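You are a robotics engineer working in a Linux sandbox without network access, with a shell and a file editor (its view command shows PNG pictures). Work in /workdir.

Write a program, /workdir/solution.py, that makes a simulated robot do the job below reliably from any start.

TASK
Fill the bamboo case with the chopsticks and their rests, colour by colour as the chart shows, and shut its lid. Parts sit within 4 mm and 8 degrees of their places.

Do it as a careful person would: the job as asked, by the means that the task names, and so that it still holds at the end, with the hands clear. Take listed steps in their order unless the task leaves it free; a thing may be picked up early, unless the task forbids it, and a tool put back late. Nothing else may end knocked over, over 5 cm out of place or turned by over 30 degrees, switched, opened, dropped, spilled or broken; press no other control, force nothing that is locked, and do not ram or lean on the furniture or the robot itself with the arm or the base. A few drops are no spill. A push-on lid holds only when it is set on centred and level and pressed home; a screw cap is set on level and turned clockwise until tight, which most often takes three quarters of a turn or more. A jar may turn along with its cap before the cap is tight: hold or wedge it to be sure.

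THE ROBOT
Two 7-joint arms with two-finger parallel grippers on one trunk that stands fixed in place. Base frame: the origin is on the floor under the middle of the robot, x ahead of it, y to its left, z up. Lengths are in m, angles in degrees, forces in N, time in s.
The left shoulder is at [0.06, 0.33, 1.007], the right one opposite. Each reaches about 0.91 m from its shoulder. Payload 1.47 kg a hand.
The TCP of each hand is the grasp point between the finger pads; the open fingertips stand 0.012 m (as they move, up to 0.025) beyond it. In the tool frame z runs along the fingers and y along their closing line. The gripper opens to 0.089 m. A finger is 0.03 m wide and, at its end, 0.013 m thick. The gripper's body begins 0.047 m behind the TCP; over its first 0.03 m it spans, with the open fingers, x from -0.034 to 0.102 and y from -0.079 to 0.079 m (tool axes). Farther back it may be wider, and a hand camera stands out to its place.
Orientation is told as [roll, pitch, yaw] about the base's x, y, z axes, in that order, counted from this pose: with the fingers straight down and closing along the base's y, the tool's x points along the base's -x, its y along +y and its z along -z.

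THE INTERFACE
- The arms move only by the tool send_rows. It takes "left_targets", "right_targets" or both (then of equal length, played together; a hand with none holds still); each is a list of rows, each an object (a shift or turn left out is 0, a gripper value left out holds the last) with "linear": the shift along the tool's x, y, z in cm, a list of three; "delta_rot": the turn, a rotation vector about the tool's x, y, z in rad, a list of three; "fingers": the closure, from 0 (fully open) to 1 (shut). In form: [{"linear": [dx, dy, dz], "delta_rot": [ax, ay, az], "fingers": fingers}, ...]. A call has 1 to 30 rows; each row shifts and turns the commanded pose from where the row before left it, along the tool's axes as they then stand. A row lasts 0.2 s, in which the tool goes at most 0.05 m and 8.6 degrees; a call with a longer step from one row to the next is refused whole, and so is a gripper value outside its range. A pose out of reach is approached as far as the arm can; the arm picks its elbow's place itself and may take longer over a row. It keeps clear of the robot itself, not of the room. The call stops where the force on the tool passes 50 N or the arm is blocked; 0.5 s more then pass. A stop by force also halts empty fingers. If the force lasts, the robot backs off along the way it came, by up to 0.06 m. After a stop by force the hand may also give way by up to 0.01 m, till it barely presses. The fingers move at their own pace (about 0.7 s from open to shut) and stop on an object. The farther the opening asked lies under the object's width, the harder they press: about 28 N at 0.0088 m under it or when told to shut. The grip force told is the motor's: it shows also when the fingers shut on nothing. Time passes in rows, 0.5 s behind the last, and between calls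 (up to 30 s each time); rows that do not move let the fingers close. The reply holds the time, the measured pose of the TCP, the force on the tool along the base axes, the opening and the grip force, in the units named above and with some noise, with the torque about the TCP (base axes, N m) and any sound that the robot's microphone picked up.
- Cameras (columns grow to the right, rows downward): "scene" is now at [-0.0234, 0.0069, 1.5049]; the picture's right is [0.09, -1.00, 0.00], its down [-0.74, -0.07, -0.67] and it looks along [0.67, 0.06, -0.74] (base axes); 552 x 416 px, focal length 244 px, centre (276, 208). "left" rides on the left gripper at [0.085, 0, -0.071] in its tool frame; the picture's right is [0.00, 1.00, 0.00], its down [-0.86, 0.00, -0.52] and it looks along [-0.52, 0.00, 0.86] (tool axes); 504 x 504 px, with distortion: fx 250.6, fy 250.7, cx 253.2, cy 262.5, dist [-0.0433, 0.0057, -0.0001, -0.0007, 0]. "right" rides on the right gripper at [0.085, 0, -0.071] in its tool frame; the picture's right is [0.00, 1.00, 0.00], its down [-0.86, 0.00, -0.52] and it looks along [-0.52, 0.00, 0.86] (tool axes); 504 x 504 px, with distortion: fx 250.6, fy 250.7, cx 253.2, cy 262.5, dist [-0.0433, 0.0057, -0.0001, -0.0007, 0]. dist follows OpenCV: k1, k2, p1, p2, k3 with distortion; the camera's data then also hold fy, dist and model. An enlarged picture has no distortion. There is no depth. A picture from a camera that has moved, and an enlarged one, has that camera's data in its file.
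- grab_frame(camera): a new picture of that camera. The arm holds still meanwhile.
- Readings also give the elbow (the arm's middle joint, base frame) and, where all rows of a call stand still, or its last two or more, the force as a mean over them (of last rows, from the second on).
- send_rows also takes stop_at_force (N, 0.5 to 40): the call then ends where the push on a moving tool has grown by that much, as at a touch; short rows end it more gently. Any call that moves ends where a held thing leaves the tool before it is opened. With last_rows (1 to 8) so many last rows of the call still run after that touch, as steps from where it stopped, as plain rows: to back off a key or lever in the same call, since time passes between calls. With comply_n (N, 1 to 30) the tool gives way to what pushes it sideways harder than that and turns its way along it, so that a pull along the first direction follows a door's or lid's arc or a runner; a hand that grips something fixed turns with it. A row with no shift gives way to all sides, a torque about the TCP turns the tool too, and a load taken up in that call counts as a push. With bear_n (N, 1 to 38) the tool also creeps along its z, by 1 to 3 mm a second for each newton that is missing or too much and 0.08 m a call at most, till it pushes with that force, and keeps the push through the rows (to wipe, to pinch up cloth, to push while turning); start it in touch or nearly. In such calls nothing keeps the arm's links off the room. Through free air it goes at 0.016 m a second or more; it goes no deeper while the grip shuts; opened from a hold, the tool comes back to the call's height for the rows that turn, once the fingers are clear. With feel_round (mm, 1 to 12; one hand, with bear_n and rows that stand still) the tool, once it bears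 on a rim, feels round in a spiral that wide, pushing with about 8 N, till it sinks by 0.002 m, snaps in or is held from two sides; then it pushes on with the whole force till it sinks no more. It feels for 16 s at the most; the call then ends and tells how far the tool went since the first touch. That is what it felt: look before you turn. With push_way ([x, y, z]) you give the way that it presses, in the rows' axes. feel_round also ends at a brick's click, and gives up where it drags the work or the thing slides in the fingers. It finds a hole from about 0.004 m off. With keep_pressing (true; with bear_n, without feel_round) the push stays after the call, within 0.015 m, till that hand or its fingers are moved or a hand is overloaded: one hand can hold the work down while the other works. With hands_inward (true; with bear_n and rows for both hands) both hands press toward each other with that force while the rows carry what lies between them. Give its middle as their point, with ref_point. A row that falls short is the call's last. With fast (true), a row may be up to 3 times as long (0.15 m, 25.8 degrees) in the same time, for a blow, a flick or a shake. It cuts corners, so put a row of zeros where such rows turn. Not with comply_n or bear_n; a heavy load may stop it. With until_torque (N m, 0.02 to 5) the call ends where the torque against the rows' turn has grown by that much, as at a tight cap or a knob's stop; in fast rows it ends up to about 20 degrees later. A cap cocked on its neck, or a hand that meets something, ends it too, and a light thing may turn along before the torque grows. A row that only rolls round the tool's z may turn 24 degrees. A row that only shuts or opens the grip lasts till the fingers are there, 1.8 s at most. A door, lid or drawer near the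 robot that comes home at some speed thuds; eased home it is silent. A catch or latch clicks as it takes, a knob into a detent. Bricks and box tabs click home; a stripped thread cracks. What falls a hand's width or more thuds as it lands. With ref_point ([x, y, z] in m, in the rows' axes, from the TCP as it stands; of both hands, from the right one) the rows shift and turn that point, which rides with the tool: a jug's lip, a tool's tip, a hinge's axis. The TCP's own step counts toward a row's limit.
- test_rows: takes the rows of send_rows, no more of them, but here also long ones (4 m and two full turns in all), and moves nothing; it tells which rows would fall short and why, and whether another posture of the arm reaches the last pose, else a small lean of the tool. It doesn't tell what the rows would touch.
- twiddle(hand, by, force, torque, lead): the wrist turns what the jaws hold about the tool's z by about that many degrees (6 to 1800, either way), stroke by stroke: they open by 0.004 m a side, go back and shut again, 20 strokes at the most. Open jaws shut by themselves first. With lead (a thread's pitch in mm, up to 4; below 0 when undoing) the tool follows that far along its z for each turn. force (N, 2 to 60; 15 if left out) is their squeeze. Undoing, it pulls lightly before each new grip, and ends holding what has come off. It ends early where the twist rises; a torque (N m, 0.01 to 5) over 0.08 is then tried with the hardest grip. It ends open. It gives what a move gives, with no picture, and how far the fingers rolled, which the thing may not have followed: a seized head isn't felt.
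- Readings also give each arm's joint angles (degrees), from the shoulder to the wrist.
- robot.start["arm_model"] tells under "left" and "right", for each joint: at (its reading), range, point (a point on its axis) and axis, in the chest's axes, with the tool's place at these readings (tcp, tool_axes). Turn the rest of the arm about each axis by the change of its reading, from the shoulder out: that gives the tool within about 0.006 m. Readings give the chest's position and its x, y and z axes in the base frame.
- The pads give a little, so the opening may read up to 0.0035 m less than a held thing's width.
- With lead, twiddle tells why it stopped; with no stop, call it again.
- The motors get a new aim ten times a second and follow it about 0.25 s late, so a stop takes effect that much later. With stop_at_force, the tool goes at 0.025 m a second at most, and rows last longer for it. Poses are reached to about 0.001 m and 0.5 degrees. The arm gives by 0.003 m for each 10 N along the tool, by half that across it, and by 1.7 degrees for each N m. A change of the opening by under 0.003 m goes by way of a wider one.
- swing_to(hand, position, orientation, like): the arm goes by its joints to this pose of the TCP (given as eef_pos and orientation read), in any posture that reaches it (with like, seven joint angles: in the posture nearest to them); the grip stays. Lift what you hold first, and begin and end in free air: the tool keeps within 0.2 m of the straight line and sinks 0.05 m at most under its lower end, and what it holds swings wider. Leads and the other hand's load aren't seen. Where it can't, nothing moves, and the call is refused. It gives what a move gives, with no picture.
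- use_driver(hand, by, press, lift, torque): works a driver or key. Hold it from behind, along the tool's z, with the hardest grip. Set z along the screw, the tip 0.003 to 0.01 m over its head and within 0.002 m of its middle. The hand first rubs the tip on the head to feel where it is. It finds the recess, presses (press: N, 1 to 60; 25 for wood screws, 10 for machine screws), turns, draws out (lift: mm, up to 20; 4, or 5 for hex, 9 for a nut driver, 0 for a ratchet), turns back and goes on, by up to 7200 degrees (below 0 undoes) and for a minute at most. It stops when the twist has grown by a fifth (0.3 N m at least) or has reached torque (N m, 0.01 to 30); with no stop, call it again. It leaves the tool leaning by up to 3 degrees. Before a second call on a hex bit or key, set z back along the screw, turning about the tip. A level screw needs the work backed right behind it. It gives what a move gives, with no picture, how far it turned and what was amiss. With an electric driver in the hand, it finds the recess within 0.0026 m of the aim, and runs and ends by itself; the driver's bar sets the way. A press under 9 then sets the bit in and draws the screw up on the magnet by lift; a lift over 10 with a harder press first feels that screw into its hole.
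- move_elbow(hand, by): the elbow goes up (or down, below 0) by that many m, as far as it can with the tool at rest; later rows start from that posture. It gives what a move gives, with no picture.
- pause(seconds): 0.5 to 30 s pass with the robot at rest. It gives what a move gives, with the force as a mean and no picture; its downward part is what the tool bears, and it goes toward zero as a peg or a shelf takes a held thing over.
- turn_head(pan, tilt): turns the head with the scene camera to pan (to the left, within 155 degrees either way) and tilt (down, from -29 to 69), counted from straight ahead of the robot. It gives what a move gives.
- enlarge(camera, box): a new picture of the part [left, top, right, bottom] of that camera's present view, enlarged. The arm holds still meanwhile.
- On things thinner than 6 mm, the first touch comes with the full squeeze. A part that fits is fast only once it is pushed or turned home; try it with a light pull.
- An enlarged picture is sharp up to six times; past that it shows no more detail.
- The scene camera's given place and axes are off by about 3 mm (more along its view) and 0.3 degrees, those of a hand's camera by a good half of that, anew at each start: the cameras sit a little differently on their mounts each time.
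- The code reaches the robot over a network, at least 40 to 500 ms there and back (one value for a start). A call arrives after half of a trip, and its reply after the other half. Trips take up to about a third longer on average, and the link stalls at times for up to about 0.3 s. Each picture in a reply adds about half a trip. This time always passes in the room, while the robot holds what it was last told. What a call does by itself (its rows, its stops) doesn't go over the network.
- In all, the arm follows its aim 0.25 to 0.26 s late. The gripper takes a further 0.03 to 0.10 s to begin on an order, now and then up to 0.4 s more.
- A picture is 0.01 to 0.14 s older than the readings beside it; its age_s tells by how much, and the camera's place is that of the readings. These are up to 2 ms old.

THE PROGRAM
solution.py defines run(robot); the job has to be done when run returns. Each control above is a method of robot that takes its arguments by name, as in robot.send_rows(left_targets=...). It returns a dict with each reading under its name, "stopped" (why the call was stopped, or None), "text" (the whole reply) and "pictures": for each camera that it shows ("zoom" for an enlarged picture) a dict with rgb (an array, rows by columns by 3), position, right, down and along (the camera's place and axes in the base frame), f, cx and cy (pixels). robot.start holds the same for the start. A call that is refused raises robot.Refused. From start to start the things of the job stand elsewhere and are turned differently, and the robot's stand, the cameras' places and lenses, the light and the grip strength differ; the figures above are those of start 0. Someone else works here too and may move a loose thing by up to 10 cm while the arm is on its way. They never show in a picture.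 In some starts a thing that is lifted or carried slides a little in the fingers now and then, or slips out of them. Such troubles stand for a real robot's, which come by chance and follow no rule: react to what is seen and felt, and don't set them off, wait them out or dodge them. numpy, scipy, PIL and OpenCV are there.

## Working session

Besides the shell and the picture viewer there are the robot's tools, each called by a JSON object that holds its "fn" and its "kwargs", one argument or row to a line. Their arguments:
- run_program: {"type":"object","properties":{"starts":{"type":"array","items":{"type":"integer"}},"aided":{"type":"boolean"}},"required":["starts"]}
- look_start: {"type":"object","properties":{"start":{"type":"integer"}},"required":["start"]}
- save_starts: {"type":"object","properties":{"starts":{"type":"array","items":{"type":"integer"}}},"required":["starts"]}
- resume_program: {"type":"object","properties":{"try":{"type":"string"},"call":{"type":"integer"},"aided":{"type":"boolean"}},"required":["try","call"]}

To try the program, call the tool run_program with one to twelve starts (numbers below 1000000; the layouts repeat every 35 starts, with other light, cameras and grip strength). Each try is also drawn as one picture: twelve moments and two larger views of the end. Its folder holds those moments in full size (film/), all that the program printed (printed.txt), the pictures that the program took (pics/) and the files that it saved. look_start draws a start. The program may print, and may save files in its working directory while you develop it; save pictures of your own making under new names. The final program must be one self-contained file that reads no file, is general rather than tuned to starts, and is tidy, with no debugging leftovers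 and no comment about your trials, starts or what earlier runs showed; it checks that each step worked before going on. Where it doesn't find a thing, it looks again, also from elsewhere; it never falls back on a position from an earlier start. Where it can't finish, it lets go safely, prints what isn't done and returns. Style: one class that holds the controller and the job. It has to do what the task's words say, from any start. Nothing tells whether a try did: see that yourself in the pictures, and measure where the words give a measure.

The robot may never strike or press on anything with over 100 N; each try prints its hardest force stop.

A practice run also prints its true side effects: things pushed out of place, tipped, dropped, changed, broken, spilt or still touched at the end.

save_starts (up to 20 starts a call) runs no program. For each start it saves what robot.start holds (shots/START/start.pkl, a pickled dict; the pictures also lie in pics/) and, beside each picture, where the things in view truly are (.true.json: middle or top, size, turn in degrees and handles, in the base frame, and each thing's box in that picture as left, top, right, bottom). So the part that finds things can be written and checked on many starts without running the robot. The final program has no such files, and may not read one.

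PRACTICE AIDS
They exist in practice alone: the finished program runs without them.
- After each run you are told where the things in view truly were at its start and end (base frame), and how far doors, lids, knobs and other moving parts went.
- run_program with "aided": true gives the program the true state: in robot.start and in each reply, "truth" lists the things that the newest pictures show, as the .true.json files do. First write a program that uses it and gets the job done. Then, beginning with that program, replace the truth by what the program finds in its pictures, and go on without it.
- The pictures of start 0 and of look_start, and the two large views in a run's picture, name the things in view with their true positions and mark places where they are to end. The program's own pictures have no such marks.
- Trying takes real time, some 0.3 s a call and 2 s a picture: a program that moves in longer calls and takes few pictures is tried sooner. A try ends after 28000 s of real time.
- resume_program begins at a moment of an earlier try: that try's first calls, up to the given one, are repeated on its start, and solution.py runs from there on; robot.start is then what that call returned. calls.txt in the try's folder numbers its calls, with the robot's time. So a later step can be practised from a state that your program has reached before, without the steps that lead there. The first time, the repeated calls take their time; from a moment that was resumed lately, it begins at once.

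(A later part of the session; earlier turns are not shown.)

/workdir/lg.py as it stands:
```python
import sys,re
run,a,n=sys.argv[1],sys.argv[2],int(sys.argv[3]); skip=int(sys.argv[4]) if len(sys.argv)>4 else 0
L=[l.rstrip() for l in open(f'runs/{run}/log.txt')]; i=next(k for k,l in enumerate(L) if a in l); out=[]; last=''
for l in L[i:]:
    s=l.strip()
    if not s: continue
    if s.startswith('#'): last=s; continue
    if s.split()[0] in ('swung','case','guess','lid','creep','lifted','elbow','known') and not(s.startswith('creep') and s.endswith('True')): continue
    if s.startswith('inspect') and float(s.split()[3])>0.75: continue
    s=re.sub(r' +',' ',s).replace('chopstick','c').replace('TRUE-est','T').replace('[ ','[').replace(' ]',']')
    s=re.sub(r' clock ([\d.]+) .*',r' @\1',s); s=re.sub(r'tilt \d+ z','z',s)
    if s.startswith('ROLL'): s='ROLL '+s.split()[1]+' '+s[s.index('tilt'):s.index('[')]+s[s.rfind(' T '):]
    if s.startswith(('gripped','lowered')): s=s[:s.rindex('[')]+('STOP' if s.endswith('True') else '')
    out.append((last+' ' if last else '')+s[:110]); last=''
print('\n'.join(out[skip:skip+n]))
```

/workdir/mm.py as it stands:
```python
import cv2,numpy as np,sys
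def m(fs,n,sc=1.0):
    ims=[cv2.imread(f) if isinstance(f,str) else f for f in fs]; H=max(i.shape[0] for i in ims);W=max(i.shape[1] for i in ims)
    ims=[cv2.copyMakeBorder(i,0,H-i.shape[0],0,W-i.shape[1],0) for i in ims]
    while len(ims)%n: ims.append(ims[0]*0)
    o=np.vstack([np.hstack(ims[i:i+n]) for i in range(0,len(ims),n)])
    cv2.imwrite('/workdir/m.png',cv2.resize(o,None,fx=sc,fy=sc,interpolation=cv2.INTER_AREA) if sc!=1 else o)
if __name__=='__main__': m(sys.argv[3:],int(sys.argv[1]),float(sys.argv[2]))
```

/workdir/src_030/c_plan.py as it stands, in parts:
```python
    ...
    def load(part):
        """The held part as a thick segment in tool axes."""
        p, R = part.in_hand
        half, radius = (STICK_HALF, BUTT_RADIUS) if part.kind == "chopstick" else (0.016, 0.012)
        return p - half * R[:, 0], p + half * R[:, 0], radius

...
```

```bash
cd /workdir && cat src/c_plan.py
```

```text
    # ------------------------------------------------------------------ choosing grips

    @staticmethod
    def load(part):
        """The held part as a thick segment in tool axes."""
        p, R = part.in_hand
        half, radius = (STICK_HALF, BUTT_RADIUS) if part.kind == "chopstick" else (0.016, 0.012)
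        return p - half * R[:, 0], p + half * R[:, 0], radius

    def grips(self, part):
        """Ways to hold the part, cheapest first: the tool's pose in the part's axes, and the width there."""
        sides, pitches = (0, 180), (0, -10, 10, -20, 20, -30, 30)
        if part.kind == "chopstick":
            spots = (-0.045, -0.025, 0.0, 0.025, 0.045)
            grips = [self.stick_grip(part, *way) for way in product(sides, pitches, spots)]
        elif is_askew(part):
            spots = (0.0, -0.012, 0.012, -0.022, 0.022)
            grips = [self.side_grip(*way, 0.02) for way in product(sides, range(-45, 46, 15), spots)]
        else:
            grips = [self.side_grip(*way) for way in product(sides, pitches, (0.0, -0.015, 0.015))]
            leans, spots = (0, -15, 15, -30, 30, -45, 45), (0.0, -0.005, 0.005, -0.01, 0.01)
            grips += [self.end_grip(*way) for way in product((90, -90), leans, spots)]
            bays = [u for u in BAYS_U if self.in_case(part.pose[0]) and abs(self.to_case(part.pose[0])[0] - u) < 0.012]
            grips += [self.bay_grip(part, *way) for way in product(bays, sides, (0, -8, 8), (0, -10, 10, -20, 20))]
        return sorted(grips, key=lambda grip: grip.cost)

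    @staticmethod
    def grip(name, R, tips, width, cost):
        return Record(name=name, pose=(tips - fingertip(width) * R[:, 2], R), width=width, cost=cost)

    def stick_grip(self, part, side, pitch, spot):
        """The pads hold a tapered stick with their corners toward the butt: these have to reach under its axis."""
        R = turn("y", pitch) @ turn("z", side) @ FINGERS_DOWN
        slant, rise = abs(R[0, 2]), max(R[0, 2], 0.0)
        centre = part.pose[0] + spot * part.pose[1][:, 0]
        deepest = min(0.004 + 0.003 * slant + 0.02 * rise, 0.009)
        depth = np.clip(centre[2] - self.ground([centre])[0] - 0.0008, 0.0015, deepest)
        cost = (pitch / 18) ** 2 + ((spot - 0.01) / 0.045) ** 2 + 4 * (rise > 0.1 and depth - 0.0285 * rise < 0.002)
        tips = np.array([spot, 0, 0.014 * slant - depth])
        return self.grip((side, spot), R, tips, 2 * float(stick_radius(spot)), cost)

    def side_grip(self, side, pitch, spot, width=2 * REST_HALF[1]):
        R = turn("y", pitch) @ turn("z", side) @ FINGERS_DOWN
        tips = np.array([spot - 0.012 * R[0, 2], 0, 0.014 * abs(R[0, 2]) - 0.0015])
        return self.grip((side, spot), R, tips, width, (pitch / 18) ** 2 + 400 * abs(spot))

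    def end_grip(self, side, lean, spot=0.0):
        """A grip on a rest's two ends. The fingers don't fit into a pocket that way."""
        R = turn("x", lean) @ turn("z", side) @ FINGERS_DOWN
        tips = np.array([0, spot, 0.0145 * abs(R[1, 2]) - 0.006])
        return self.grip("ends", R, tips, 2 * REST_HALF[0], 4 + (lean / 30) ** 2 + 400 * abs(spot))

    def bay_grip(self, part, bay, side, pitch, roll):
        """A grip on the ends of a rest in a narrow bay: the fingers stand square in the bay, however the rest lies."""
        p, R = part.pose
        S = self.case[1] @ turn("x", roll) @ turn("y", pitch) @ turn("z", side) @ FINGERS_DOWN
        tips = self.from_case([bay, *self.to_case(p)[1:]]) + 0.002 * UP
        tips += (tips[2] - self.table - TEETH_TOP) * unit(self.case[1][:, 0]) * np.tan(np.radians(pitch))
        width = 2 * abs(R.T @ S[:, 1]) @ REST_HALF
        return self.grip("ends", R.T @ S, R.T @ (tips - p), width, 5 + (pitch / 8) ** 2 + (roll / 10) ** 2)

    @staticmethod
    def hand_pose(part_pose, grip, roll=0.0):
        (p, R), (q, S) = part_pose, grip.pose
        R = R @ turn("x", roll)
        return p + R @ q, R @ S

    @staticmethod
    def backed(pose, distance, rise=0.0):
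        return pose[0] - distance * pose[1][:, 2] + rise * UP, pose[1]

    def best_pick(self, hand, part, grip, balls):
        """The easiest way to take the part with this grip: a round stick, or a rest that lies askew, at any roll."""
        best = None
        any_roll = part.kind == "chopstick" or is_askew(part)
        for roll in (0, -10, 10, -20, 20, -27, 27, -34, 34, -41, 41) if any_roll else (0,):
            cost = (roll / 20) ** 2
            pose = self.hand_pose(part.pose, grip, roll)
            lifted = self.backed(pose, 0.0, 0.012)
            stations = [pose, lifted, self.backed(lifted, 0.04), self.backed(pose, 0.06)]
            arms = [self.posture(hand, station) for station in stations]
            if None in arms or (best and cost + arms[0].strain >= best.cost):
                continue
            for gap, price in ((0.010, 0.0), (0.006, 0.7), (0.0035, 2.5)):
                opening = grip.width + gap
                room = self.clearance(hand, pose, opening, balls)
                if room > 0.0008:
                    room = min([room] + [self.clearance(hand, station, opening, balls) for station in stations[1:]])
                total = cost + price + arms[0].strain + max(0, 0.003 - room) / 0.001
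                if room > 0.0008 and (best is None or total < best.cost):
                    best = Record(roll=roll, opening=opening, cost=total)
                if room > 0.003:
                    break
        return best

    def best_drop(self, hand, part, grip, seat, balls):
        """The gentlest way to let the part go at its seat: its roll there, and its height over the seat."""
        stick = part.kind == "chopstick"
        rolls = (0, -7, 7, -14, 14, -21, 21, -28, 28) if stick else (0, -4, 4, -8, 8, -11, 11)
        heights = (0.001, 0.0025, 0.004, 0.0055, 0.007) if stick else (0.0,)
        opening = grip.width + 0.0035
        best = None
        for flip, roll in product((0,) if stick else (0, 180), rolls):
            cost = (roll / (25 if stick else 4)) ** 2
            base = seat[0] + (0 if stick else REST_HALF[1] * abs(np.sin(np.radians(roll)))) * UP
            pose = self.hand_pose((base, seat[1] @ turn("z", flip)), grip, roll)
            stations = pose, self.backed(pose, 0, 0.03), self.backed(pose, 0.05)
            arms = [self.posture(hand, station) for station in stations]
            if None in arms:
                continue
            for height in heights:
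                total = cost + arms[0].strain + height / 0.002
                if best and total >= best.cost:
                    break
                room = self.clearance(hand, self.backed(pose, 0, height), opening, balls)
                total += max(0, 0.002 - room) / 0.0005
                if room > 0.0002 and (best is None or total < best.cost):
                    best = Record(pose=(base + height * UP, seat[1] @ turn("z", flip)), roll=roll, cost=total)
        return best

    def plan_transfer(self, part, seat, picks, enough=0.0):
        """The best plan, or the first that is good enough, to take the part to the seat with one hand.
        picks keeps what is known of the ways to take the part where it lies."""
        balls = self.obstacles(without=part)
        there = self.part_balls(part, seat)
        for other in self.parts:
            if other is not part and other.pose and cdist(there[:, :3], self.part_balls(other)[:, :3]).min() < 0.005:
                return None
        best = None
        for index, (grip, hand) in enumerate(product(self.grips(part), HANDS)):
            if best and best.cost < max(grip.cost + 0.5, enough):
                break
            if index not in picks:
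                picks[index] = self.best_pick(hand, part, grip, balls)
            drop = picks[index] and self.best_drop(hand, part, grip, seat, balls)
            if drop:
                cost = grip.cost + picks[index].cost + drop.cost + 1.5 * part.failures[hand, grip.name] ** 2
                if best is None or cost < best.cost:
                    best = Record(part=part, hand=hand, grip=grip, pick=picks[index], seat=seat, drop=drop, cost=cost)
        return best

    def plan_righting(self, part):
        """A plan that takes a toppled rest by its ends and gives it most of a quarter turn toward upright."""
        p, R = part.pose
        balls = self.obstacles(without=part)
        senses = {90: (-1,), 180: (-1, 1), 270: (1,)}[part.roll]
        swings = (80, 40), (80, 25), (80, 55), (65, 20), (65, 45), (65, 5), (65, 60)
        for (swing, lean), sense, side, hand in product(swings, senses, (90, -90), HANDS):
            grip = self.end_grip(side, -sense * lean)
            drop = Record(pose=(p + 0.004 * UP, R @ turn("x", sense * swing)), roll=0)
            pick = Record(roll=0, opening=grip.width + 0.008)
            poses = [self.backed(self.hand_pose(pose, grip), distance)
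                     for pose in (part.pose, drop.pose) for distance in (0, 0.06)]
            if all(self.clearance(hand, pose, pick.opening, balls) > 0.001 and self.posture(hand, pose)
                   for pose in poses):
                return Record(part=part, hand=hand, grip=grip, pick=pick, seat=None, drop=drop, cost=9)
        return None

    def stopovers(self, part):
        """Free places where a part may be set down on its way."""
        empty = [slot for slot in self.slots[::-1] if not slot.part]
        places = [self.seat(slot) for slot in empty if slot.kind == part.kind and not part.roll]
        if part.kind == "rest":
            floor = [self.from_case([u, slot.v, FLOOR + REST_HALF[2]])
                     for slot in empty if slot.kind == "rest" for u in (0.0, 0.06)]
            places = [(p, turn("z", yaw)) for p in self.vacated + floor for yaw in (0, 90, 45, 135)] + places
        return places + [pose for pose in self.racked if part.kind == "chopstick"]

    def plan_next(self, part, seat):
        """The next step that brings the part nearer to its seat: straight there, upright, or to a stopover."""
        def onward(picks, enough):
            return self.plan_righting(part) if part.roll else self.plan_transfer(part, seat, picks, enough)

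        picks, here = {}, part.pose
        plan = None if is_askew(part) else onward(picks, 0.0)
        for stop in [] if plan else self.stopovers(part):
            first = self.plan_transfer(part, stop, picks, np.inf)
            part.pose = stop
            possible = first and onward({}, np.inf)
            part.pose = here
            if possible:
                return self.plan_transfer(part, stop, picks)
        return plan

    def plan_room(self, part, slot):
        """A small slide of the case over free table after which the part can be brought to its slot, or None."""
        p, R = here = self.case
        things = np.vstack(self.fixtures + [self.part_balls(other) for other in self.loose_parts() if other.pose])
        for way in (0, -1, 0), (1, -1, 0), (-1, -1, 0), (1, 0, 0), (-1, 0, 0):
            shift = self.home + SLIDE * R @ unit(way) - p
            self.place_case((p + shift, R))
            ahead = (things[:, :3] - p) @ shift > 0
            gaps = box_distance(self.to_case(things[ahead, :3]), *CASE_BOX)
            free = np.linalg.norm(shift) > 0.01 and gaps.min(initial=1) > 0.015
            possible = free and self.plan_next(part, self.seat(slot))
            self.place_case(here)
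            if possible:
                return shift
        return None

    def plan_clearing(self, part, slot):
        """A plan that takes a chopstick which hems the part in out of the case and back to a rack, or None."""
        for stick in self.parts:
            if stick is part or stick.kind != "chopstick" or not stick.pose or not self.in_case(stick.pose[0]):
                continue
            near = cdist(self.part_balls(part)[:, :3], self.part_balls(stick)[:, :3]).min() < 0.025
            here, stick.pose = stick.pose, None
            helps = near and self.plan_next(part, self.seat(slot))
            stick.pose, picks = here, {}
            plans = [plan for stop in self.racked if helps and (plan := self.plan_transfer(stick, stop, picks))]
            if plans:
                return min(plans, key=lambda plan: plan.cost)
        return None

    def seat(self, slot):
        place = (STICK_U, slot.v, STICK_Z) if slot.kind == "chopstick" else (POCKET_U, slot.v, FLOOR + REST_HALF[2])
        return self.from_case(place), self.case[1]
```

```bash
cd /workdir && cat > t_ord3.py <<'E'
import numpy as np
np.set_printoptions(suppress=True,linewidth=200)
A=np.vstack([np.load(f'ord{i}.npy') for i in (0,1)])
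def sh(g,n,m=16): return (g+np.maximum(m-n,0))/np.maximum(n,m)
stray=(abs(A[:,5])>6)|(abs(A[:,6])>5)|(abs(A[:,8])>4); ok=(abs(A[:,5])<4)&(abs(A[:,6])<3)&(abs(A[:,8])<2.5)&(A[:,7]<2)&(A[:,0]<2070)
k=13
w,c=sh(A[:,k],A[:,k+1]),sh(A[:,k+2],A[:,k+3]); m=np.minimum(w,c); allm=sh(A[:,k]+A[:,k+2],A[:,k+1]+A[:,k+3])
S=stray&(A[:,2]==0)
print(np.sort(allm[ok&(A[:,2]==0)])[:12].round(2), np.sort(allm[ok&(A[:,2]==1)])[:12].round(2))
print(np.c_[A[S][:,[0,1,3,4,5,6,7,8]].round(0),allm[S].round(2),w[S].round(2),c[S].round(2),A[S][:,[14,16]]][:70])
E
python t_ord3.py; cat src/b_motion.py | sed -n 1,120p
```

```text
[0.53 0.55 0.58 0.6  0.64 0.65 0.65 0.66 0.67 0.67 0.68 0.68] [0.72 0.86 0.88 0.88 0.88 0.91 0.94 0.96 0.96 0.96 0.97 0.97]
[[2079.     71.      3.     21.     -1.    -22.      4.    -12.      0.38    0.3     0.48   30.     25.  ]
 [2079.     77.      0.    135.     -4.      7.      0.      3.      0.35    0.36    0.62   22.      9.  ]
 [2079.     77.      1.    113.     -2.      7.      0.      3.      0.97    1.      0.94   25.     10.  ]
 [2079.     77.      2.     75.     -1.      7.      0.      3.      0.32    0.34    0.44   29.     12.  ]
 [2079.     77.      3.     37.      3.    -34.     27.      2.      0.07    0.07    1.     27.      0.  ]
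 [2079.     77.      0.    151.     -6.      7.      0.      3.      0.48    0.37    0.75   19.     12.  ]
 [2079.     77.      1.     97.     -1.      7.      0.      3.      0.46    0.44    0.69   27.     10.  ]
 [2079.     77.      2.     59.      1.      7.      0.      3.      0.3     0.3     0.56   30.     10.  ]
 [2081.     56.      2.     22.     -1.    -30.      9.      1.      0.31    0.      0.88   22.     13.  ]
 [2081.     61.      2.      9.      0.    -17.      1.      0.      0.56    0.56    1.     13.      0.  ]
 [2081.     66.      2.     39.      1.    -17.      1.      0.      0.07    0.06    0.12   15.     26.  ]
 [2081.     73.      2.     38.      1.    -15.      1.      0.      0.21    0.25    0.31   12.     26.  ]
 [2083.     27.      0.     22.     -1.    -24.      9.     -2.      0.85    1.      0.64   31.     22.  ]
 [2083.     33.      0.     23.     -2.    -22.      9.     -2.      0.77    1.      0.4    32.     20.  ]
 [2083.     41.      0.     26.     -3.    -14.      4.     -1.      0.89    0.9     0.88   29.     24.  ]
 [2085.     30.      0.     26.     -3.    -33.      4.     -4.      0.      0.      0.25   17.     12.  ]
 [2085.     35.      0.     11.     -1.    -15.      0.      0.      0.1     0.1     1.     20.      0.  ]
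 [2085.     40.      0.     37.     -1.    -15.      0.     -0.      0.      0.      1.     30.      0.  ]
 [2085.     48.      0.     39.     -0.    -15.      0.     -0.      0.      0.      1.     30.      0.  ]
 [2085.     56.      0.     37.     -0.    -15.      0.     -0.      0.15    0.      0.25   18.     28.  ]
 [2080.     90.      3.     -8.      1.     16.      1.      0.      0.24    0.24    1.     17.      0.  ]
 [2080.     95.      3.     30.      1.     16.      1.      0.      0.      0.      1.     27.      0.  ]
 [2080.    100.      3.     31.      2.     16.      1.      0.      0.      0.      1.     27.      0.  ]
 [2080.    105.      3.     30.      2.     16.      1.      0.      0.18    0.31    0.23   12.     26.  ]
 [2082.     17.      0.     27.     -2.    -22.      5.    -12.      0.7     0.97    0.38   29.     24.  ]
 [2082.     25.      0.     26.     -2.     -7.      1.     -6.      0.78    1.      0.58   25.     26.  ]
 [2082.     30.      0.     27.     -2.     -8.      1.     -6.      0.78    1.      0.45   32.     22.  ]
 [2084.     20.      0.     26.     19.    -21.      0.     -3.      0.81    0.84    0.76   32.     25.  ]
 [2103.     60.      2.     21.     -1.    -23.      4.     12.      0.48    0.28    0.61   18.     28.  ]
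 [2103.     87.      2.      8.     -0.     -8.      0.      7.      0.47    0.47    1.     17.      0.  ]
 [2103.     92.      2.     40.      0.     -8.      0.      7.      0.      0.      1.     29.      0.  ]
 [2103.    101.      2.     61.     -0.     -9.      0.      7.      0.39    0.05    0.64   21.     28.  ]
 [2103.    106.      2.     45.     -1.     -8.      0.      7.      1.      1.      1.      0.      0.  ]
 [2103.    120.      2.     85.     -0.     -8.      0.      7.      0.09    0.09    1.     22.      0.  ]
 [2103.    125.      2.     67.      0.     -9.      0.      7.      0.36    0.25    0.55   13.     20.  ]
 [2103.    130.      2.     85.     -0.     -8.      0.      7.      0.      0.      1.     16.      0.  ]]

class CasePacker:
    """Controller and job. A pose is a pair (position, axes) in the base frame."""

    def __init__(self, robot):
        self.robot = robot
        self.reading = robot.start
        chest = np.array(robot.start["chest position"])
        self.shoulder = {h: chest + robot.start["arm_model"][h]["point"][0] for h in HANDS}
        self.aim = {h: self.pose(h) for h in HANDS}
        self.held = dict.fromkeys(HANDS)
        self.mounts = {camera: np.zeros(6) for camera in ("scene", *HANDS)}
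        self.table = None
        self.case = None
        self.lid_angle = LID_OPEN
        self.home = None
        self.far_edge = None
        self.fixtures = []
        self.vacated = []
        self.racked = []
        self.slots = []
        self.parts = [Record(number=number, kind=kind, colour=colour, pose=None, roll=0, shaken=False,
                             in_hand=None, mirages=[], failures=Counter())
                      for number, (kind, colour) in enumerate(product(("chopstick", "chopstick", "rest"), COLOURS))]

    # ------------------------------------------------------------------ moving the arms

    def pose(self, hand):
        turned = Rotation.from_euler("xyz", self.reading[hand + "_orientation"], degrees=True)
        return np.array(self.reading[hand + "_eef_pos"]), turned.as_matrix() @ FINGERS_DOWN

    def opening(self, hand):
        return self.reading[hand + "_grip_width"]

    @staticmethod
    def rows(start, path, step, degrees):
        """Rows that lead from the start through the poses of the path."""
        rows = []
        p, R = start
        for q, S in path:
            spin = rotvec(R.T @ S)
            count = int(max(np.linalg.norm(q - p) / step, np.degrees(np.linalg.norm(spin)) / degrees)) + 1
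            for _ in range(count):
                rows.append({"linear": (100 * R.T @ (q - p) / count).tolist(), "delta_rot": (spin / count).tolist()})
                R = R @ cv2.Rodrigues(spin / count)[0]
            p, R = q, S
        return rows

    def move(self, hand, path, step=0.04, opening=None, touch=None):
        """Follows the path. Tells whether the hand came to its end."""
        rows = self.rows(self.aim[hand], path, step, 8.0) + [{"linear": [0.0, 0.0, 0.0]}]
        if opening is not None:
            rows[0]["fingers"] = float(np.clip(1 - opening / FULL_OPENING, 0, 1))
        options = {"stop_at_force": touch} if touch else {}
        for first in range(0, len(rows), 30):
            self.reading = self.robot.send_rows(**{hand + "_targets": rows[first:first + 30]}, **options)
            if self.reading["stopped"]:
                break
        (p, R), (q, S) = self.pose(hand), path[-1]
        miss = np.linalg.norm(p - q)
        arrived = not self.reading["stopped"] and miss < 0.01 and angle_between(R, S) < 2.5
        if not arrived and not touch: log('    MOVE FAILED', hand, self.reading['stopped'], np.round(1000 * (p - q), 1), '%.1f' % angle_between(R, S), self.reading[hand + '_joint angles'], self.reading[hand + '_contact_force'])
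        if sound(self.reading): log('    SOUND', sound(self.reading))
        trust = 0.5 if arrived and miss < 0.0015 else 1.0
        self.aim[hand] = q + trust * (p - q), S @ cv2.Rodrigues(trust * rotvec(S.T @ R))[0]
        return arrived

    def creep(self, hand, goal, way, touch, stages=(0.028, 0.012)):
        """Nears the goal along a line, in stages, till it touches. Gives the way still to go."""
        p, R = goal
        if all(self.move(hand, [(p + distance * way, R)], step=0.012) for distance in stages):
            self.move(hand, [goal], step=0.003, touch=touch)
        log('    creep', np.round(1000 * (self.pose(hand)[0] - p), 1), self.reading[hand + '_contact_force'], bool(self.reading['stopped']))
        return (self.pose(hand)[0] - p) @ way

    def glide(self, hand, shift, step=0.01, touch=None):
        p, R = self.aim[hand]
        return self.move(hand, [(p + shift, R)], step=step, touch=touch)

    def set_fingers(self, hand, opening):
        closure = float(np.clip(1 - opening / FULL_OPENING, 0, 1))
        self.reading = self.robot.send_rows(**{hand + "_targets": [{"fingers": closure}]})
        return self.opening(hand)

    # ------------------------------------------------------------------ what the arms can do

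    def posture(self, hand, pose, reserve=1):
        """Wrist and elbow of the arm with its elbow up, and the strain (0 is easy) of that posture.
        None where the joints can't do it, or have less left than the reserve that plans keep."""
        p, R = pose
        shoulder, z = self.shoulder[hand], R[:, 2]
        crown = p - WRIST_BACK * z
        forearm = crown - shoulder
        for i in range(3):
            inward = -unit(forearm - (forearm @ z) * z)
            wrist = crown + WRIST_OFFSET * inward
            span = np.linalg.norm(wrist - shoulder)
            if i == 0:
                stretch = span
                if stretch > 0.643 - 0.005 * reserve or stretch < 0.2:
                    return None
            along = (wrist - shoulder) / span
            above = unit(UP - along[2] * along)
            x = min((span ** 2 + UPPER_ARM ** 2 - FOREARM ** 2) / (2 * span), UPPER_ARM)
            rise = np.sqrt(UPPER_ARM ** 2 - x ** 2)
            slope = np.arctan2(rise, span - x) + FOREARM_KINK
            forearm = np.cos(slope) * along - np.sin(slope) * above
        bend = np.degrees(np.arccos(np.clip(forearm @ z, -1, 1)))
        twist = np.degrees(np.arccos(np.clip(inward @ R[:, 0], -1, 1)))
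        if bend < 15 + 3 * reserve or twist < 19 + 3 * reserve or inward @ (crown - shoulder) > 0:
            return None
        strain = max(0, stretch - 0.61) / 0.03 + max(0, 50 - twist) / 25 + max(0, 30 - bend) / 12
        return Record(crown=crown, wrist=wrist, elbow=shoulder + x * along + rise * above, strain=strain)

    def heading(self, hand, pose):
        """The tool's lean (a rotation vector) and its yaw, unwrapped so that the last joint can follow."""
        p, R = pose
        axis = np.cross(-UP, R[:, 2])
        lean = unit(axis) * np.arctan2(np.linalg.norm(axis), -R[2, 2])
        x = cv2.Rodrigues(-lean)[0] @ R[:, 0]
```

```bash
cd /workdir && cat replay.py sh.py; python lg.py runs/034_start2082 "INJECTED STRAY" 45 | cut -c1-170
```

```text
from offline import *
import mm,re
_C={}
def num(f): return int(f.split('/')[-1].split('_')[0])
def frames(run):
    if run not in _C:
        D=[];f=open(f'/workdir/runs/{run}/dump.pkl','rb')
        while True:
            try: D.append(pickle.load(f))
            except EOFError: break
        fs=[x[:-4] for x in sorted(glob.glob(f'/workdir/runs/{run}/pics/*_[lr]*.png'),key=num) if '/000_' not in x]
        k=0
        for d in D:
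            while k<len(fs) and np.linalg.norm(np.array(json.load(open(fs[k]+'.json'))['position'])-d['eye'])>3e-4: k+=1
            d['file']=fs[k] if k<len(fs) else None; k+=1
        _C[run]=D
    return _C[run]
def state(run,n):
    d=frames(run)[n]; j=make(int(run.split('start')[1])); j.case,j.table,j.mounts,j.lid_angle=d['case'],d['table'],dict(d['mounts']),d['lid']; j.home=j.case[0]; j.far_edge=j.case[0][0]+0.25
    j.parts=[Record(number=i,kind=k,colour=c,pose=p,roll=r,shaken=False,in_hand=h,mirages=[],failures=Counter()) for i,(k,c,p,r,h) in enumerate(d['parts'])]
    return j
def shot(j,run,n):
    d=frames(run)[n]; x=json.load(open(d['file']+'.json')); x['rgb']=cv2.imread(d['file']+'.png')[:,:,::-1]
    p=j.picture(d['camera'],x); p.hand=d['hand']; return p
def true_pose(run,n,kind,colour,near):
    name=colour+(' chopstick' if kind=='chopstick' else ' chopstick rest')
    c=[t for t in frames(run)[n]['things'] if t['name']==name]
    return min(c,key=lambda t:np.linalg.norm(np.array(t['centre'])-near)) if c else None
def panos(j,run):
    fs=[x[:-4] for x in sorted(glob.glob(f'/workdir/runs/{run}/pics/*.png'),key=num) if '/000_' not in x]; out=[]
    def rd(f): x=json.load(open(f+'.json')); x['rgb']=cv2.imread(f+'.png')[:,:,::-1]; return x
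    for i,f in enumerate(fs):
        if f.endswith('scene') and i+1<len(fs) and fs[i+1].endswith('zoom'):
            D={'scene':rd(f)}; k=i+1
            while k<len(fs) and fs[k].endswith('zoom'): D['tile%d'%k]=rd(fs[k]); k+=1
            yield pano(j,D)
# montage of logged shots by their # numbers, cropped round the case
from replay import *
ims=[]; S=int(sys.argv[1])
for a in sys.argv[2:]:
    if '_' in a: run=a; continue
    n=int(a); j=state(run,n); P=shot(j,run,n)
    im=cv2.resize(P.rgb.astype(np.uint8)[:420,42:462,::-1],(S,S),interpolation=cv2.INTER_AREA); cv2.putText(im,run[-4:]+' #'+a,(4,16),0,0.6,(0,255,255),2); ims.append(im)
while len(ims)%4: ims.append(ims[0]*0)
cv2.imwrite('m.png',np.vstack([np.hstack(ims[i:i+4]) for i in range(0,len(ims),4)]))Traceback (most recent call last):
  File "/workdir/lg.py", line 3, in <module>
    L=[l.rstrip() for l in open(f'runs/{run}/log.txt')]; i=next(k for k,l in enumerate(L) if a in l); out=[]; last=''
                           ~~~~^^^^^^^^^^^^^^^^^^^^^^^
FileNotFoundError: [Errno 2] No such file or directory: 'runs/runs/034_start2082/log.txt'
```

```bash
cd /workdir && python lg.py 034_start2082 "INJECTED STRAY" 40 | cut -c1-170; python sh.py 420 034_start2082 17 25 30 034_start2083 27
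```

```text
INJECTED STRAY red
SEATED
red c 0.068 right cost 2.6 (0, 0.025) pitch 0 rolls 0 28 direct @154.5
#16 examine red c 1.00 1.00 0 [-0.3 0.1 0.9] [-0. 0.3 0.] T [-0.2 -0.6 -0.4] yaw -0.0 z [0.754, 0.761]
gripped 0.0065 of 0.0066 
#17 lowered [-1.1 1. 12.8] STOP
#19 examine red c 1.00 1.00 0 [0.3 6.6 1.] [0. -0.6 -5.9] T [0.3 0.5 -0.5] yaw -0.4 z [0.754, 0.761]
#22 CLOSER
ROLL red tilt 3  T [-0.2 0.2 0.9] yaw -0.6 z [0.751, 0.773]
red c 0.068 right cost 3.5 (0, 0.045) pitch 0 rolls 10 28 direct @230.0
#24 examine red c 0.98 0.96 0 [0.2 -0.1 1.] [-0. -0.1 -0.] T [-0.4 0.2 -0.2] yaw -0.6 z [0.751, 0.773]
gripped 0.0073 of 0.0070 
#25 lowered [0.2 0.2 5.] 
#27 examine red c 0.95 1.00 0 [-0.4 -2.7 4.2] [0. -2.1 -0.9] T [-0.2 0.6 -0.6] yaw -0.2 z [0.751, 0.771]
red c 0.068 right cost 4.8 (0, 0.0) pitch -10 rolls 20 28 direct @275.9
#29 examine red c 0.95 0.97 0 [-0.2 0. 0.] [-0. 0.1 0.] T [-0.1 0.6 -0.7] yaw -0.3 z [0.751, 0.771]
gripped 0.0066 of 0.0060 
#30 lowered [0.5 -0.5 2.3] 
#32 examine red c 0.96 0.96 0 [0.5 -1.5 3.6] [0. -2.2 -1.7] T [-0.6 0.2 -0.1] yaw 0.3 z [0.752, 0.77]
#36 inspect red c 0.05 [-8.5 -4. 7.1] [0. -1.8 2.2] T [-1.2 -7.9 0.5] yaw -6.2 z [0.754, 0.761]
#39 inspect red c 0.00 [42. -3.7 -0.] [-0. 0. 0.3] T [-1.2 -7.9 0.5] yaw -6.2 z [0.754, 0.761]
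SEARCH [('red', 'c')] [0.58762794 0.19880485 0.73947809]
#41 REGAIN CASE
#55 CLOSER
#57 MIRAGE red c [0.65464002 0.15527597 0.75444279]
#61 GONE black rest
#63 red c 0.084 left cost 1.7 (0, 0.0) pitch 0 rolls 0 14 direct @647.4
#65 examine red c 0.97 0.93 0 [-1. -0.1 0.4] [0. -0. 0.] T [0.4 0.3 -0.5] yaw 0.3 z [0.752, 0.77]
gripped 0.0043 of 0.0060 
MOVE FAILED left stopped in row 3 (left hand): the held thing left the tool; the commanded pose is now the mea
SEARCH [('red', 'c')] [0.6473 0.1582 0.8395]
#67 REGAIN CASE
#81 CLOSER
#83 MIRAGE red c [0.63759036 0.12963757 0.79169154]
#87 GONE black rest
#92 CLOSER
ROLL red tilt 2  T [-0.5 0.1 0.4] yaw 0.4 z [0.752, 0.77]
red c 0.084 left cost 1.7 (180, 0.0) pitch 0 rolls 0 14 direct @1033.8
#94 examine red c 0.93 0.90 0 [0.5 -0.1 0.2] [0. -0. 0.1] T [-1. 0.2 0.2] yaw 0.2 z [0.752, 0.77]
creep [2.1 -0.3 4.1] [0.2, 0.0, 1.7] True
```

View /workdir/m.png

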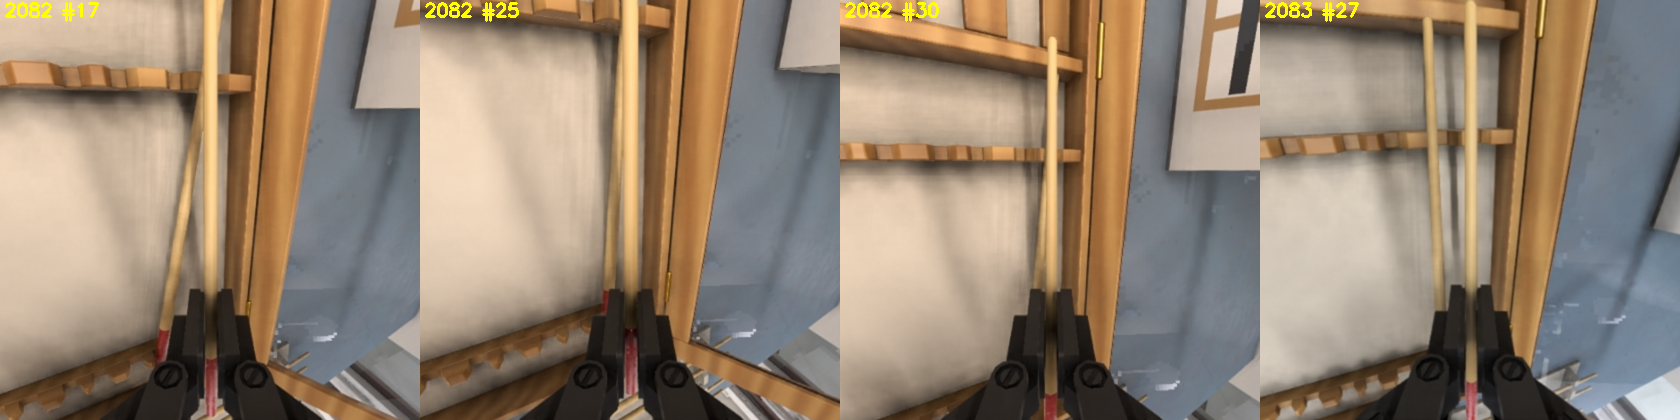

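```bash
cd /workdir && rm -rf src_034 && cp -r src src_034 && sed -n 120,406p src/b_motion.py
```

```text
        x = cv2.Rodrigues(-lean)[0] @ R[:, 0]
        reach = p - WRIST_BACK * R[:, 2] - self.shoulder[hand]
        bearing = np.degrees(np.arctan2(reach[1], reach[0]))
        return lean, bearing + (np.degrees(np.arctan2(-x[1], -x[0])) - bearing) % 360

    def blend(self, hand, a, b):
        """Poses from a to b, turning the way that keeps the last joint off its ends."""
        (lean_a, yaw_a), (lean_b, yaw_b) = self.heading(hand, a), self.heading(hand, b)
        turning = abs(yaw_b - yaw_a) + np.degrees(np.linalg.norm(lean_b - lean_a))
        count = int(max(np.linalg.norm(b[0] - a[0]) / 0.03, turning / 7.5)) + 1
        return [(a[0] + t * (b[0] - a[0]),
                 cv2.Rodrigues(lean_a + t * (lean_b - lean_a))[0]
                 @ turn("z", yaw_a + t * (yaw_b - yaw_a)) @ FINGERS_DOWN)
                for t in np.arange(1, count + 1) / count]

    # ------------------------------------------------------------------ what stands in the way

    def from_case(self, points):
        p, R = self.case
        return p + np.asarray(points, float) @ R.T

    def to_case(self, points):
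        p, R = self.case
        return (np.asarray(points, float) - p) @ R

    def in_case(self, point):
        return box_distance(self.to_case(point), *CASE_BOX) < 0

    @staticmethod
    def lid_point(u, radius, depth, degrees):
        """A point of the lid in the case's axes; depth counts from its inner face outward."""
        c, s = np.cos(np.radians(degrees)), np.sin(np.radians(degrees))
        return np.stack(np.broadcast_arrays(u, HINGE_V - radius * c + depth * s, HINGE_Z + radius * s + depth * c), -1)

    @staticmethod
    def balls(points, radius):
        points = np.asarray(points).reshape(-1, 3)
        return np.column_stack([points, np.broadcast_to(radius, len(points))])

    def part_balls(self, part, pose=None):
        p, R = pose or part.pose
        if part.kind == "chopstick":
            x = np.linspace(-STICK_HALF + 0.002, STICK_HALF - 0.002, 56)
            return self.balls(p + x[:, None] * R[:, 0], stick_radius(x))
        grid = np.array(list(product(np.linspace(-1, 1, 9), (-1, 0, 1), (-1, 0, 1))))
        return self.balls(p + (grid * (REST_HALF - 0.002)) @ R.T, 0.002)

    def lid_balls(self, degrees, step=0.008):
        r = LID_THICK / 2
        u, radius = np.meshgrid(line([r - HALF_U], [HALF_U - r], step), line([r], [LID_LENGTH - r], step))
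        return self.balls(self.from_case(self.lid_point(u, radius, r, degrees)), r)

    def obstacles(self, without=None, lid=True):
        """Everything known on the table, as balls (x, y, z, radius)."""
        r = 0.001
        bars = [(side * (HALF_U - WALL / 2), RIM) for side in (-1, 1)]
        bars += [(DIVIDER_U, DIVIDER_TOP)] + [(u, TEETH_TOP) for u in RAILS_U]
        edges = [line((u + e, -HALF_V, top - r), (u + e, HALF_V, top - r), 0.004)
                 for u, top in bars for e in (-0.002, 0.002)]
        edges += [line((-HALF_U, side * v, RIM - r), (HALF_U, side * v, RIM - r), 0.004)
                  for side in (-1, 1) for v in (HALF_V - r, HALF_V - WALL + r)]
        balls = [self.balls(self.from_case(np.vstack(edges)), r)] + self.fixtures
        balls += [self.part_balls(part) for part in self.parts if part is not without and part.pose]
        return np.vstack(balls + ([self.lid_balls(self.lid_angle)] if lid else []))

    def ground(self, points):
        """The height of the table, or of the case's floor, under the points."""
        u, v, _ = self.to_case(points).T
        inside = (abs(u) < HALF_U) & (abs(v) < HALF_V)
        return self.table + np.where(inside, np.where(u < DIVIDER_U, POCKET_TOP, FLOOR), 0.0)

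    @staticmethod
    def finger_distance(local, opening, solid):
        """Distances of points, given in tool axes, from the two fingers and, if solid, the gap between them."""
        tip = fingertip(opening)
        folded = np.column_stack([abs(local[:, :2]), local[:, 2]])
        thickness = 0.010 + np.clip(0.25 * (tip - local[:, 2]), 0, 0.0033)
        high = np.column_stack(np.broadcast_arrays(0.0155, opening / 2 + thickness, tip))
        return box_distance(folded, np.array([-1, -1 if solid else opening / 2, -0.05]), high)

    def headroom(self, pose, opening):
        """How high the fingertips stand over the ground."""
        p, R = pose
        corners = [(x, y * (opening / 2 + 0.010), fingertip(opening)) for x in (-0.0145, 0.0145) for y in (-1, 1)]
        corners = p + np.array(corners) @ R.T
        return (corners[:, 2] - self.ground(corners)).min()

    def clearance(self, hand, pose, opening, balls, moving=False):
        """The least room round the fingers and, less a margin, the arm. On the move, the hand's load counts too."""
        p, R = pose
        arm = self.posture(hand, pose, reserve=0)
        if arm is None:
            return -1.0
        tip = fingertip(opening)
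        room = self.headroom(pose, opening) + 0.001
        boxes = np.vstack([HAND_BOXES, [-0.014, 0.014, -opening / 2 - 0.039, opening / 2 + 0.039, -0.05, tip - 0.038]])
        low, high = boxes[:, ::2], boxes[:, 1::2]
        room = min(room, p[2] + np.minimum(low * R[2], high * R[2]).sum(1).min() - self.table - 0.012)
        local = (balls[:, :3] - p) @ R
        near = (local[:, 0] ** 2 + local[:, 1] ** 2 < 0.17 ** 2) & (local[:, 2] < 0.1)
        if near.any():
            points, radii = local[near], balls[near, 3]
            room = min(room, (self.finger_distance(points, opening, moving) - radii).min())
            back = points[:, 2] < 0.02
            if back.any():
                room = min(room, (box_distance(points[back, None], low, high).min(1) - radii[back]).min() - 0.005)
            if moving and self.held[hand]:
                a, b, radius = self.load(self.held[hand])
                room = min(room, (segment_distance(points, a, b) - radii).min() - radius)
        tall = balls[balls[:, 2] > min(arm.crown[2], arm.wrist[2]) - 0.13]
        if len(tall):
            links = ((arm.crown, arm.crown - 0.02 * R[:, 2], 0.062), (arm.crown, arm.wrist, 0.062),
                     (arm.wrist, arm.elbow, 0.07))
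            for a, b, radius in links:
                room = min(room, (segment_distance(tall[:, :3], a, b) - tall[:, 3]).min() - radius - 0.008)
        return min(room, min(arm.crown[2], arm.wrist[2]) - self.table - 0.1)

    def vias(self, hand, poses, wide):
        """Poses round the given ones by which a way might lead: higher, nearer the shoulder and, if wide, aside."""
        u, v, _ = self.case[1].T
        for p, R in poses:
            home = unit((self.shoulder[hand] - p) * [1, 1, 0])
            shifts = [pull * home for pull in (0.0, 0.07, 0.16)]
            shifts += [0.26 * home] + [size * way for size in (0.04, 0.12) for way in (u, -u, v, -v)] if wide else []
            turns = [R, poses[0][1], poses[-1][1], turn("z", self.heading(hand, (p, R))[1]) @ FINGERS_DOWN]
            for shift, way, rise, S in product(shifts, (UP, -R[:, 2]), (0.0, 0.05, 0.11, 0.19), turns):
                yield p + rise * way + shift, S

    def route(self, hand, start, goal, opening, wide=False, margin=0.012):
        """A short and free path between two poses, or None. A load is kept well over the table."""
        def room(pose):
            return self.clearance(hand, pose, opening, balls, moving=True)

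        def need(pose):
            eased = [least + 0.1 * np.linalg.norm(pose[0] - p) + 0.00005 * angle_between(pose[1], R)
                     for (p, R), least in ends]
            return min(margin, *eased)

        def free(a, b):
            path = self.blend(hand, a, b)
            return all(room(pose) >= need(pose) for pose in path[2::4] + path[::4] + path[1::2])

        balls = self.obstacles(without=self.held[hand])
        if room(goal) < -0.001:
            return None
        ends = [(pose, max(-0.004, room(pose) - 0.002)) for pose in (start, goal)]
        direct = self.blend(hand, start, goal)
        if free(start, goal):
            return direct
        nodes, corner = [start, goal], np.minimum(start[0], goal[0])
        for via in self.vias(hand, (start, direct[len(direct) // 2], goal), wide):
            fresh = all(np.linalg.norm(via[0] - q) > 0.025 or angle_between(via[1], S) > 10 for q, S in nodes)
            if fresh and via[0][2] >= corner[2] - 0.01 and room(via) >= need(via) + 0.003:
                nodes.append(via)
        headings = [self.heading(hand, node) for node in nodes]
        places = np.array([np.r_[p, 0.1 * lean, 0.001 * yaw] for (p, _), (lean, yaw) in zip(nodes, headings)])
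        overhang = (corner[0] - places[:, 0]).clip(0) * bool(self.held[hand])
        lengths = cdist(places, places)
        lengths += 20 * wide * lengths ** 2 + 0.02 + overhang + overhang[:, None]
        checked = set()
        lengths[0, 1] = lengths[1, 0] = np.inf
        for _ in range(1500):
            before = dijkstra(lengths, indices=1, return_predecessors=True)[1]
            if before[0] < 0:
                break
            chain = [0]
            while chain[-1] != 1:
                chain.append(before[chain[-1]])
            for i, k in zip(chain, chain[1:]):
                if (i, k) not in checked and not free(nodes[i], nodes[k]):
                    lengths[i, k] = lengths[k, i] = np.inf
                    break
                checked.add((i, k))
            else:
                return [pose for i, k in zip(chain, chain[1:]) for pose in self.blend(hand, nodes[i], nodes[k])]
        if margin < 0.01:
            return None
        return self.route(hand, start, goal, opening, wide=True, margin=0.005 if wide else margin)

    def paced(self, hand, path):
        """The path in shorter steps where there is little room, since the arm cuts corners at speed."""
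        balls = self.obstacles(without=self.held[hand])
        rooms = [self.clearance(hand, pose, self.opening(hand), balls, moving=True) for pose in path]
        poses = []
        for i, ((p, R), (q, S)) in enumerate(zip([self.aim[hand]] + path, path)):
            count = int(0.024 / max(min(rooms[max(i - 2, 0):i + 2]), 0.007)) + 1
            poses += [(p + t * (q - p), R @ cv2.Rodrigues(t * rotvec(R.T @ S))[0])
                      for t in np.arange(1, count + 1) / count]
        return poses

    def in_reach(self, hand, path):
        """Whether the robot expects the arm to follow the path, from the posture that it is in."""
        rows = self.rows(self.aim[hand], path[::-(len(path) // 29 + 1)][::-1], 2.0, 181.0)
        with suppress(self.robot.Refused):
            text = self.robot.test_rows(**{hand + "_targets": rows})["text"]
            if "fall short" in text: log('    OUT OF REACH', len(rows), text, self.reading[hand + '_joint angles'], '%.3f' % self.droop(hand))
            return "fall short" not in text
        return False

    def travel(self, hand, goal, opening=None):
        """Takes the hand round the obstacles to the goal, where its fingers have this opening.
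        Tells whether it came there."""
        if not np.allclose(goal[0], self.parking(hand)[0]):
            if not all(self.park(other) for other in HANDS if other != hand):
                return False
            if self.is_parked(hand):
                self.swing(hand, self.shoulder[hand] + [0.5, 0.15 * HANDS[hand], 0.07], READY_JOINTS)
        if opening and opening < self.opening(hand) - 0.001:
            self.set_fingers(hand, opening)
        path = self.route(hand, self.aim[hand], goal, self.opening(hand))
        if path is None: log('    NO ROUTE', hand, self.aim[hand][0], goal[0])
        if path is None or not (self.in_reach(hand, path) or self.lift_elbow(hand) and self.in_reach(hand, path)):
            return False
        if not self.move(hand, self.paced(hand, path)):
            if self.reading["stopped"] and "left the tool" not in self.reading["stopped"]:
                raise InterruptedError("the %s hand bumped into something" % hand)
            return False
        if opening and opening > self.opening(hand) + 0.001:
            self.set_fingers(hand, opening)
        return True

    def parking(self, hand):
        return self.shoulder[hand] + [0.27, 0.23 * HANDS[hand], 0.04], turn("z", 180.0) @ FINGERS_DOWN

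    def is_parked(self, hand):
        return np.linalg.norm(self.aim[hand][0] - self.parking(hand)[0]) < 0.02

    def swing(self, hand, position, joints):
        """A move by the joints, high over the table, that leaves the arm in a known posture."""
        with suppress(self.robot.Refused):
            self.reading = self.robot.swing_to(hand=hand, position=position.tolist(), orientation=[0.0, 0.0, 180.0],
                                               like=joints)
            self.aim[hand] = self.pose(hand)
            log('    swung', self.reading[hand + '_joint angles'], '%.3f' % self.droop(hand), self.reading['stopped'])

    def droop(self, hand):
        """How much lower the elbow hangs than the plans take it to."""
        arm = self.posture(hand, self.aim[hand], reserve=0)
        return arm.elbow[2] - self.reading[hand + "_elbow"][2] if arm else 0.0

    def lift_elbow(self, hand):
        """Lifts the elbow if it hangs low. Tells whether it did."""
        droop = float(self.droop(hand))
        if droop > 0.02:
            with suppress(self.robot.Refused):
                self.reading = self.robot.move_elbow(hand=hand, by=droop)
                log('    elbow', '%.3f -> %.3f' % (droop, self.droop(hand)))
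                return True
        return False

    def park(self, hand):
        """Takes the empty hand to the side and brings its arm back to the easy posture. Tells whether it is there."""
        p, _ = goal = self.parking(hand)
        for _ in range(4):
            if self.is_parked(hand) or self.travel(hand, goal):
                break
            self.move(hand, [self.backed(self.aim[hand], 0.03, 0.06)], touch=15)
        strayed = abs(np.subtract(self.reading[hand + "_joint angles"], PARKED_JOINTS)).max() > 45
        if (strayed or not self.is_parked(hand)) and self.aim[hand][0][2] > p[2] - 0.02:
            self.swing(hand, p, PARKED_JOINTS)
        return self.is_parked(hand)

    def unfold(self, hand):
        """The first move: to the side, while the last joint turns toward the middle of its range."""
        (p, R), (q, S) = self.aim[hand], self.parking(hand)
        yaw = self.heading(hand, (p, R))[1]
        joint = HANDS[hand] * self.reading[hand + "_joint angles"][6]
        start = yaw + 360 * round((joint + 180 - yaw) / 360)
        path = [(p + min(1.0, 1.5 * t) * (q - p), turn("z", t * (180 - start)) @ R) for t in np.linspace(0.04, 1, 25)]
        self.move(hand, path + [(q, S)])
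        self.lift_elbow(hand)
        log('unfolded', hand, self.reading[hand + "_joint angles"], '%.3f' % self.droop(hand))

    def viewpoints(self, hand, target, distance, leans):
        """Free poses from which the hand's camera looks at the target."""
        balls, poses, (hinge, lid) = self.obstacles(), [], self.lid_pose(self.lid_angle)
        around = target + 0.06 * np.array(list(product((-1, 0, 1), (-1, 0, 1), (0.5,))))
        for (lean, bearing), yaw in product([(0, 0)] + list(product(leans, range(0, 360, 45))), range(0, 360, 30)):
            sight = turn("z", bearing) @ turn("y", lean) @ turn("z", yaw - bearing) @ FINGERS_DOWN
            R = sight @ turn("y", 21)
            eye = target - distance * sight[:, 2]
            pose = eye - R @ HAND_CAMERA, R
            arm = self.posture(hand, pose)
            if arm and arm.strain < 0.7 and self.clearance(hand, pose, WIDE, balls, moving=True) > 0.03:
                hidden = crosses((around - hinge) @ lid, (eye - hinge) @ lid, LID_BOX).mean()
                poses.append(Record(pose=pose, eye=eye, yaw=self.heading(hand, pose)[1], lean=lean, hidden=hidden))
        return [spot for spot in poses if spot.hidden < min(other.hidden for other in poses) + 0.25]
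```

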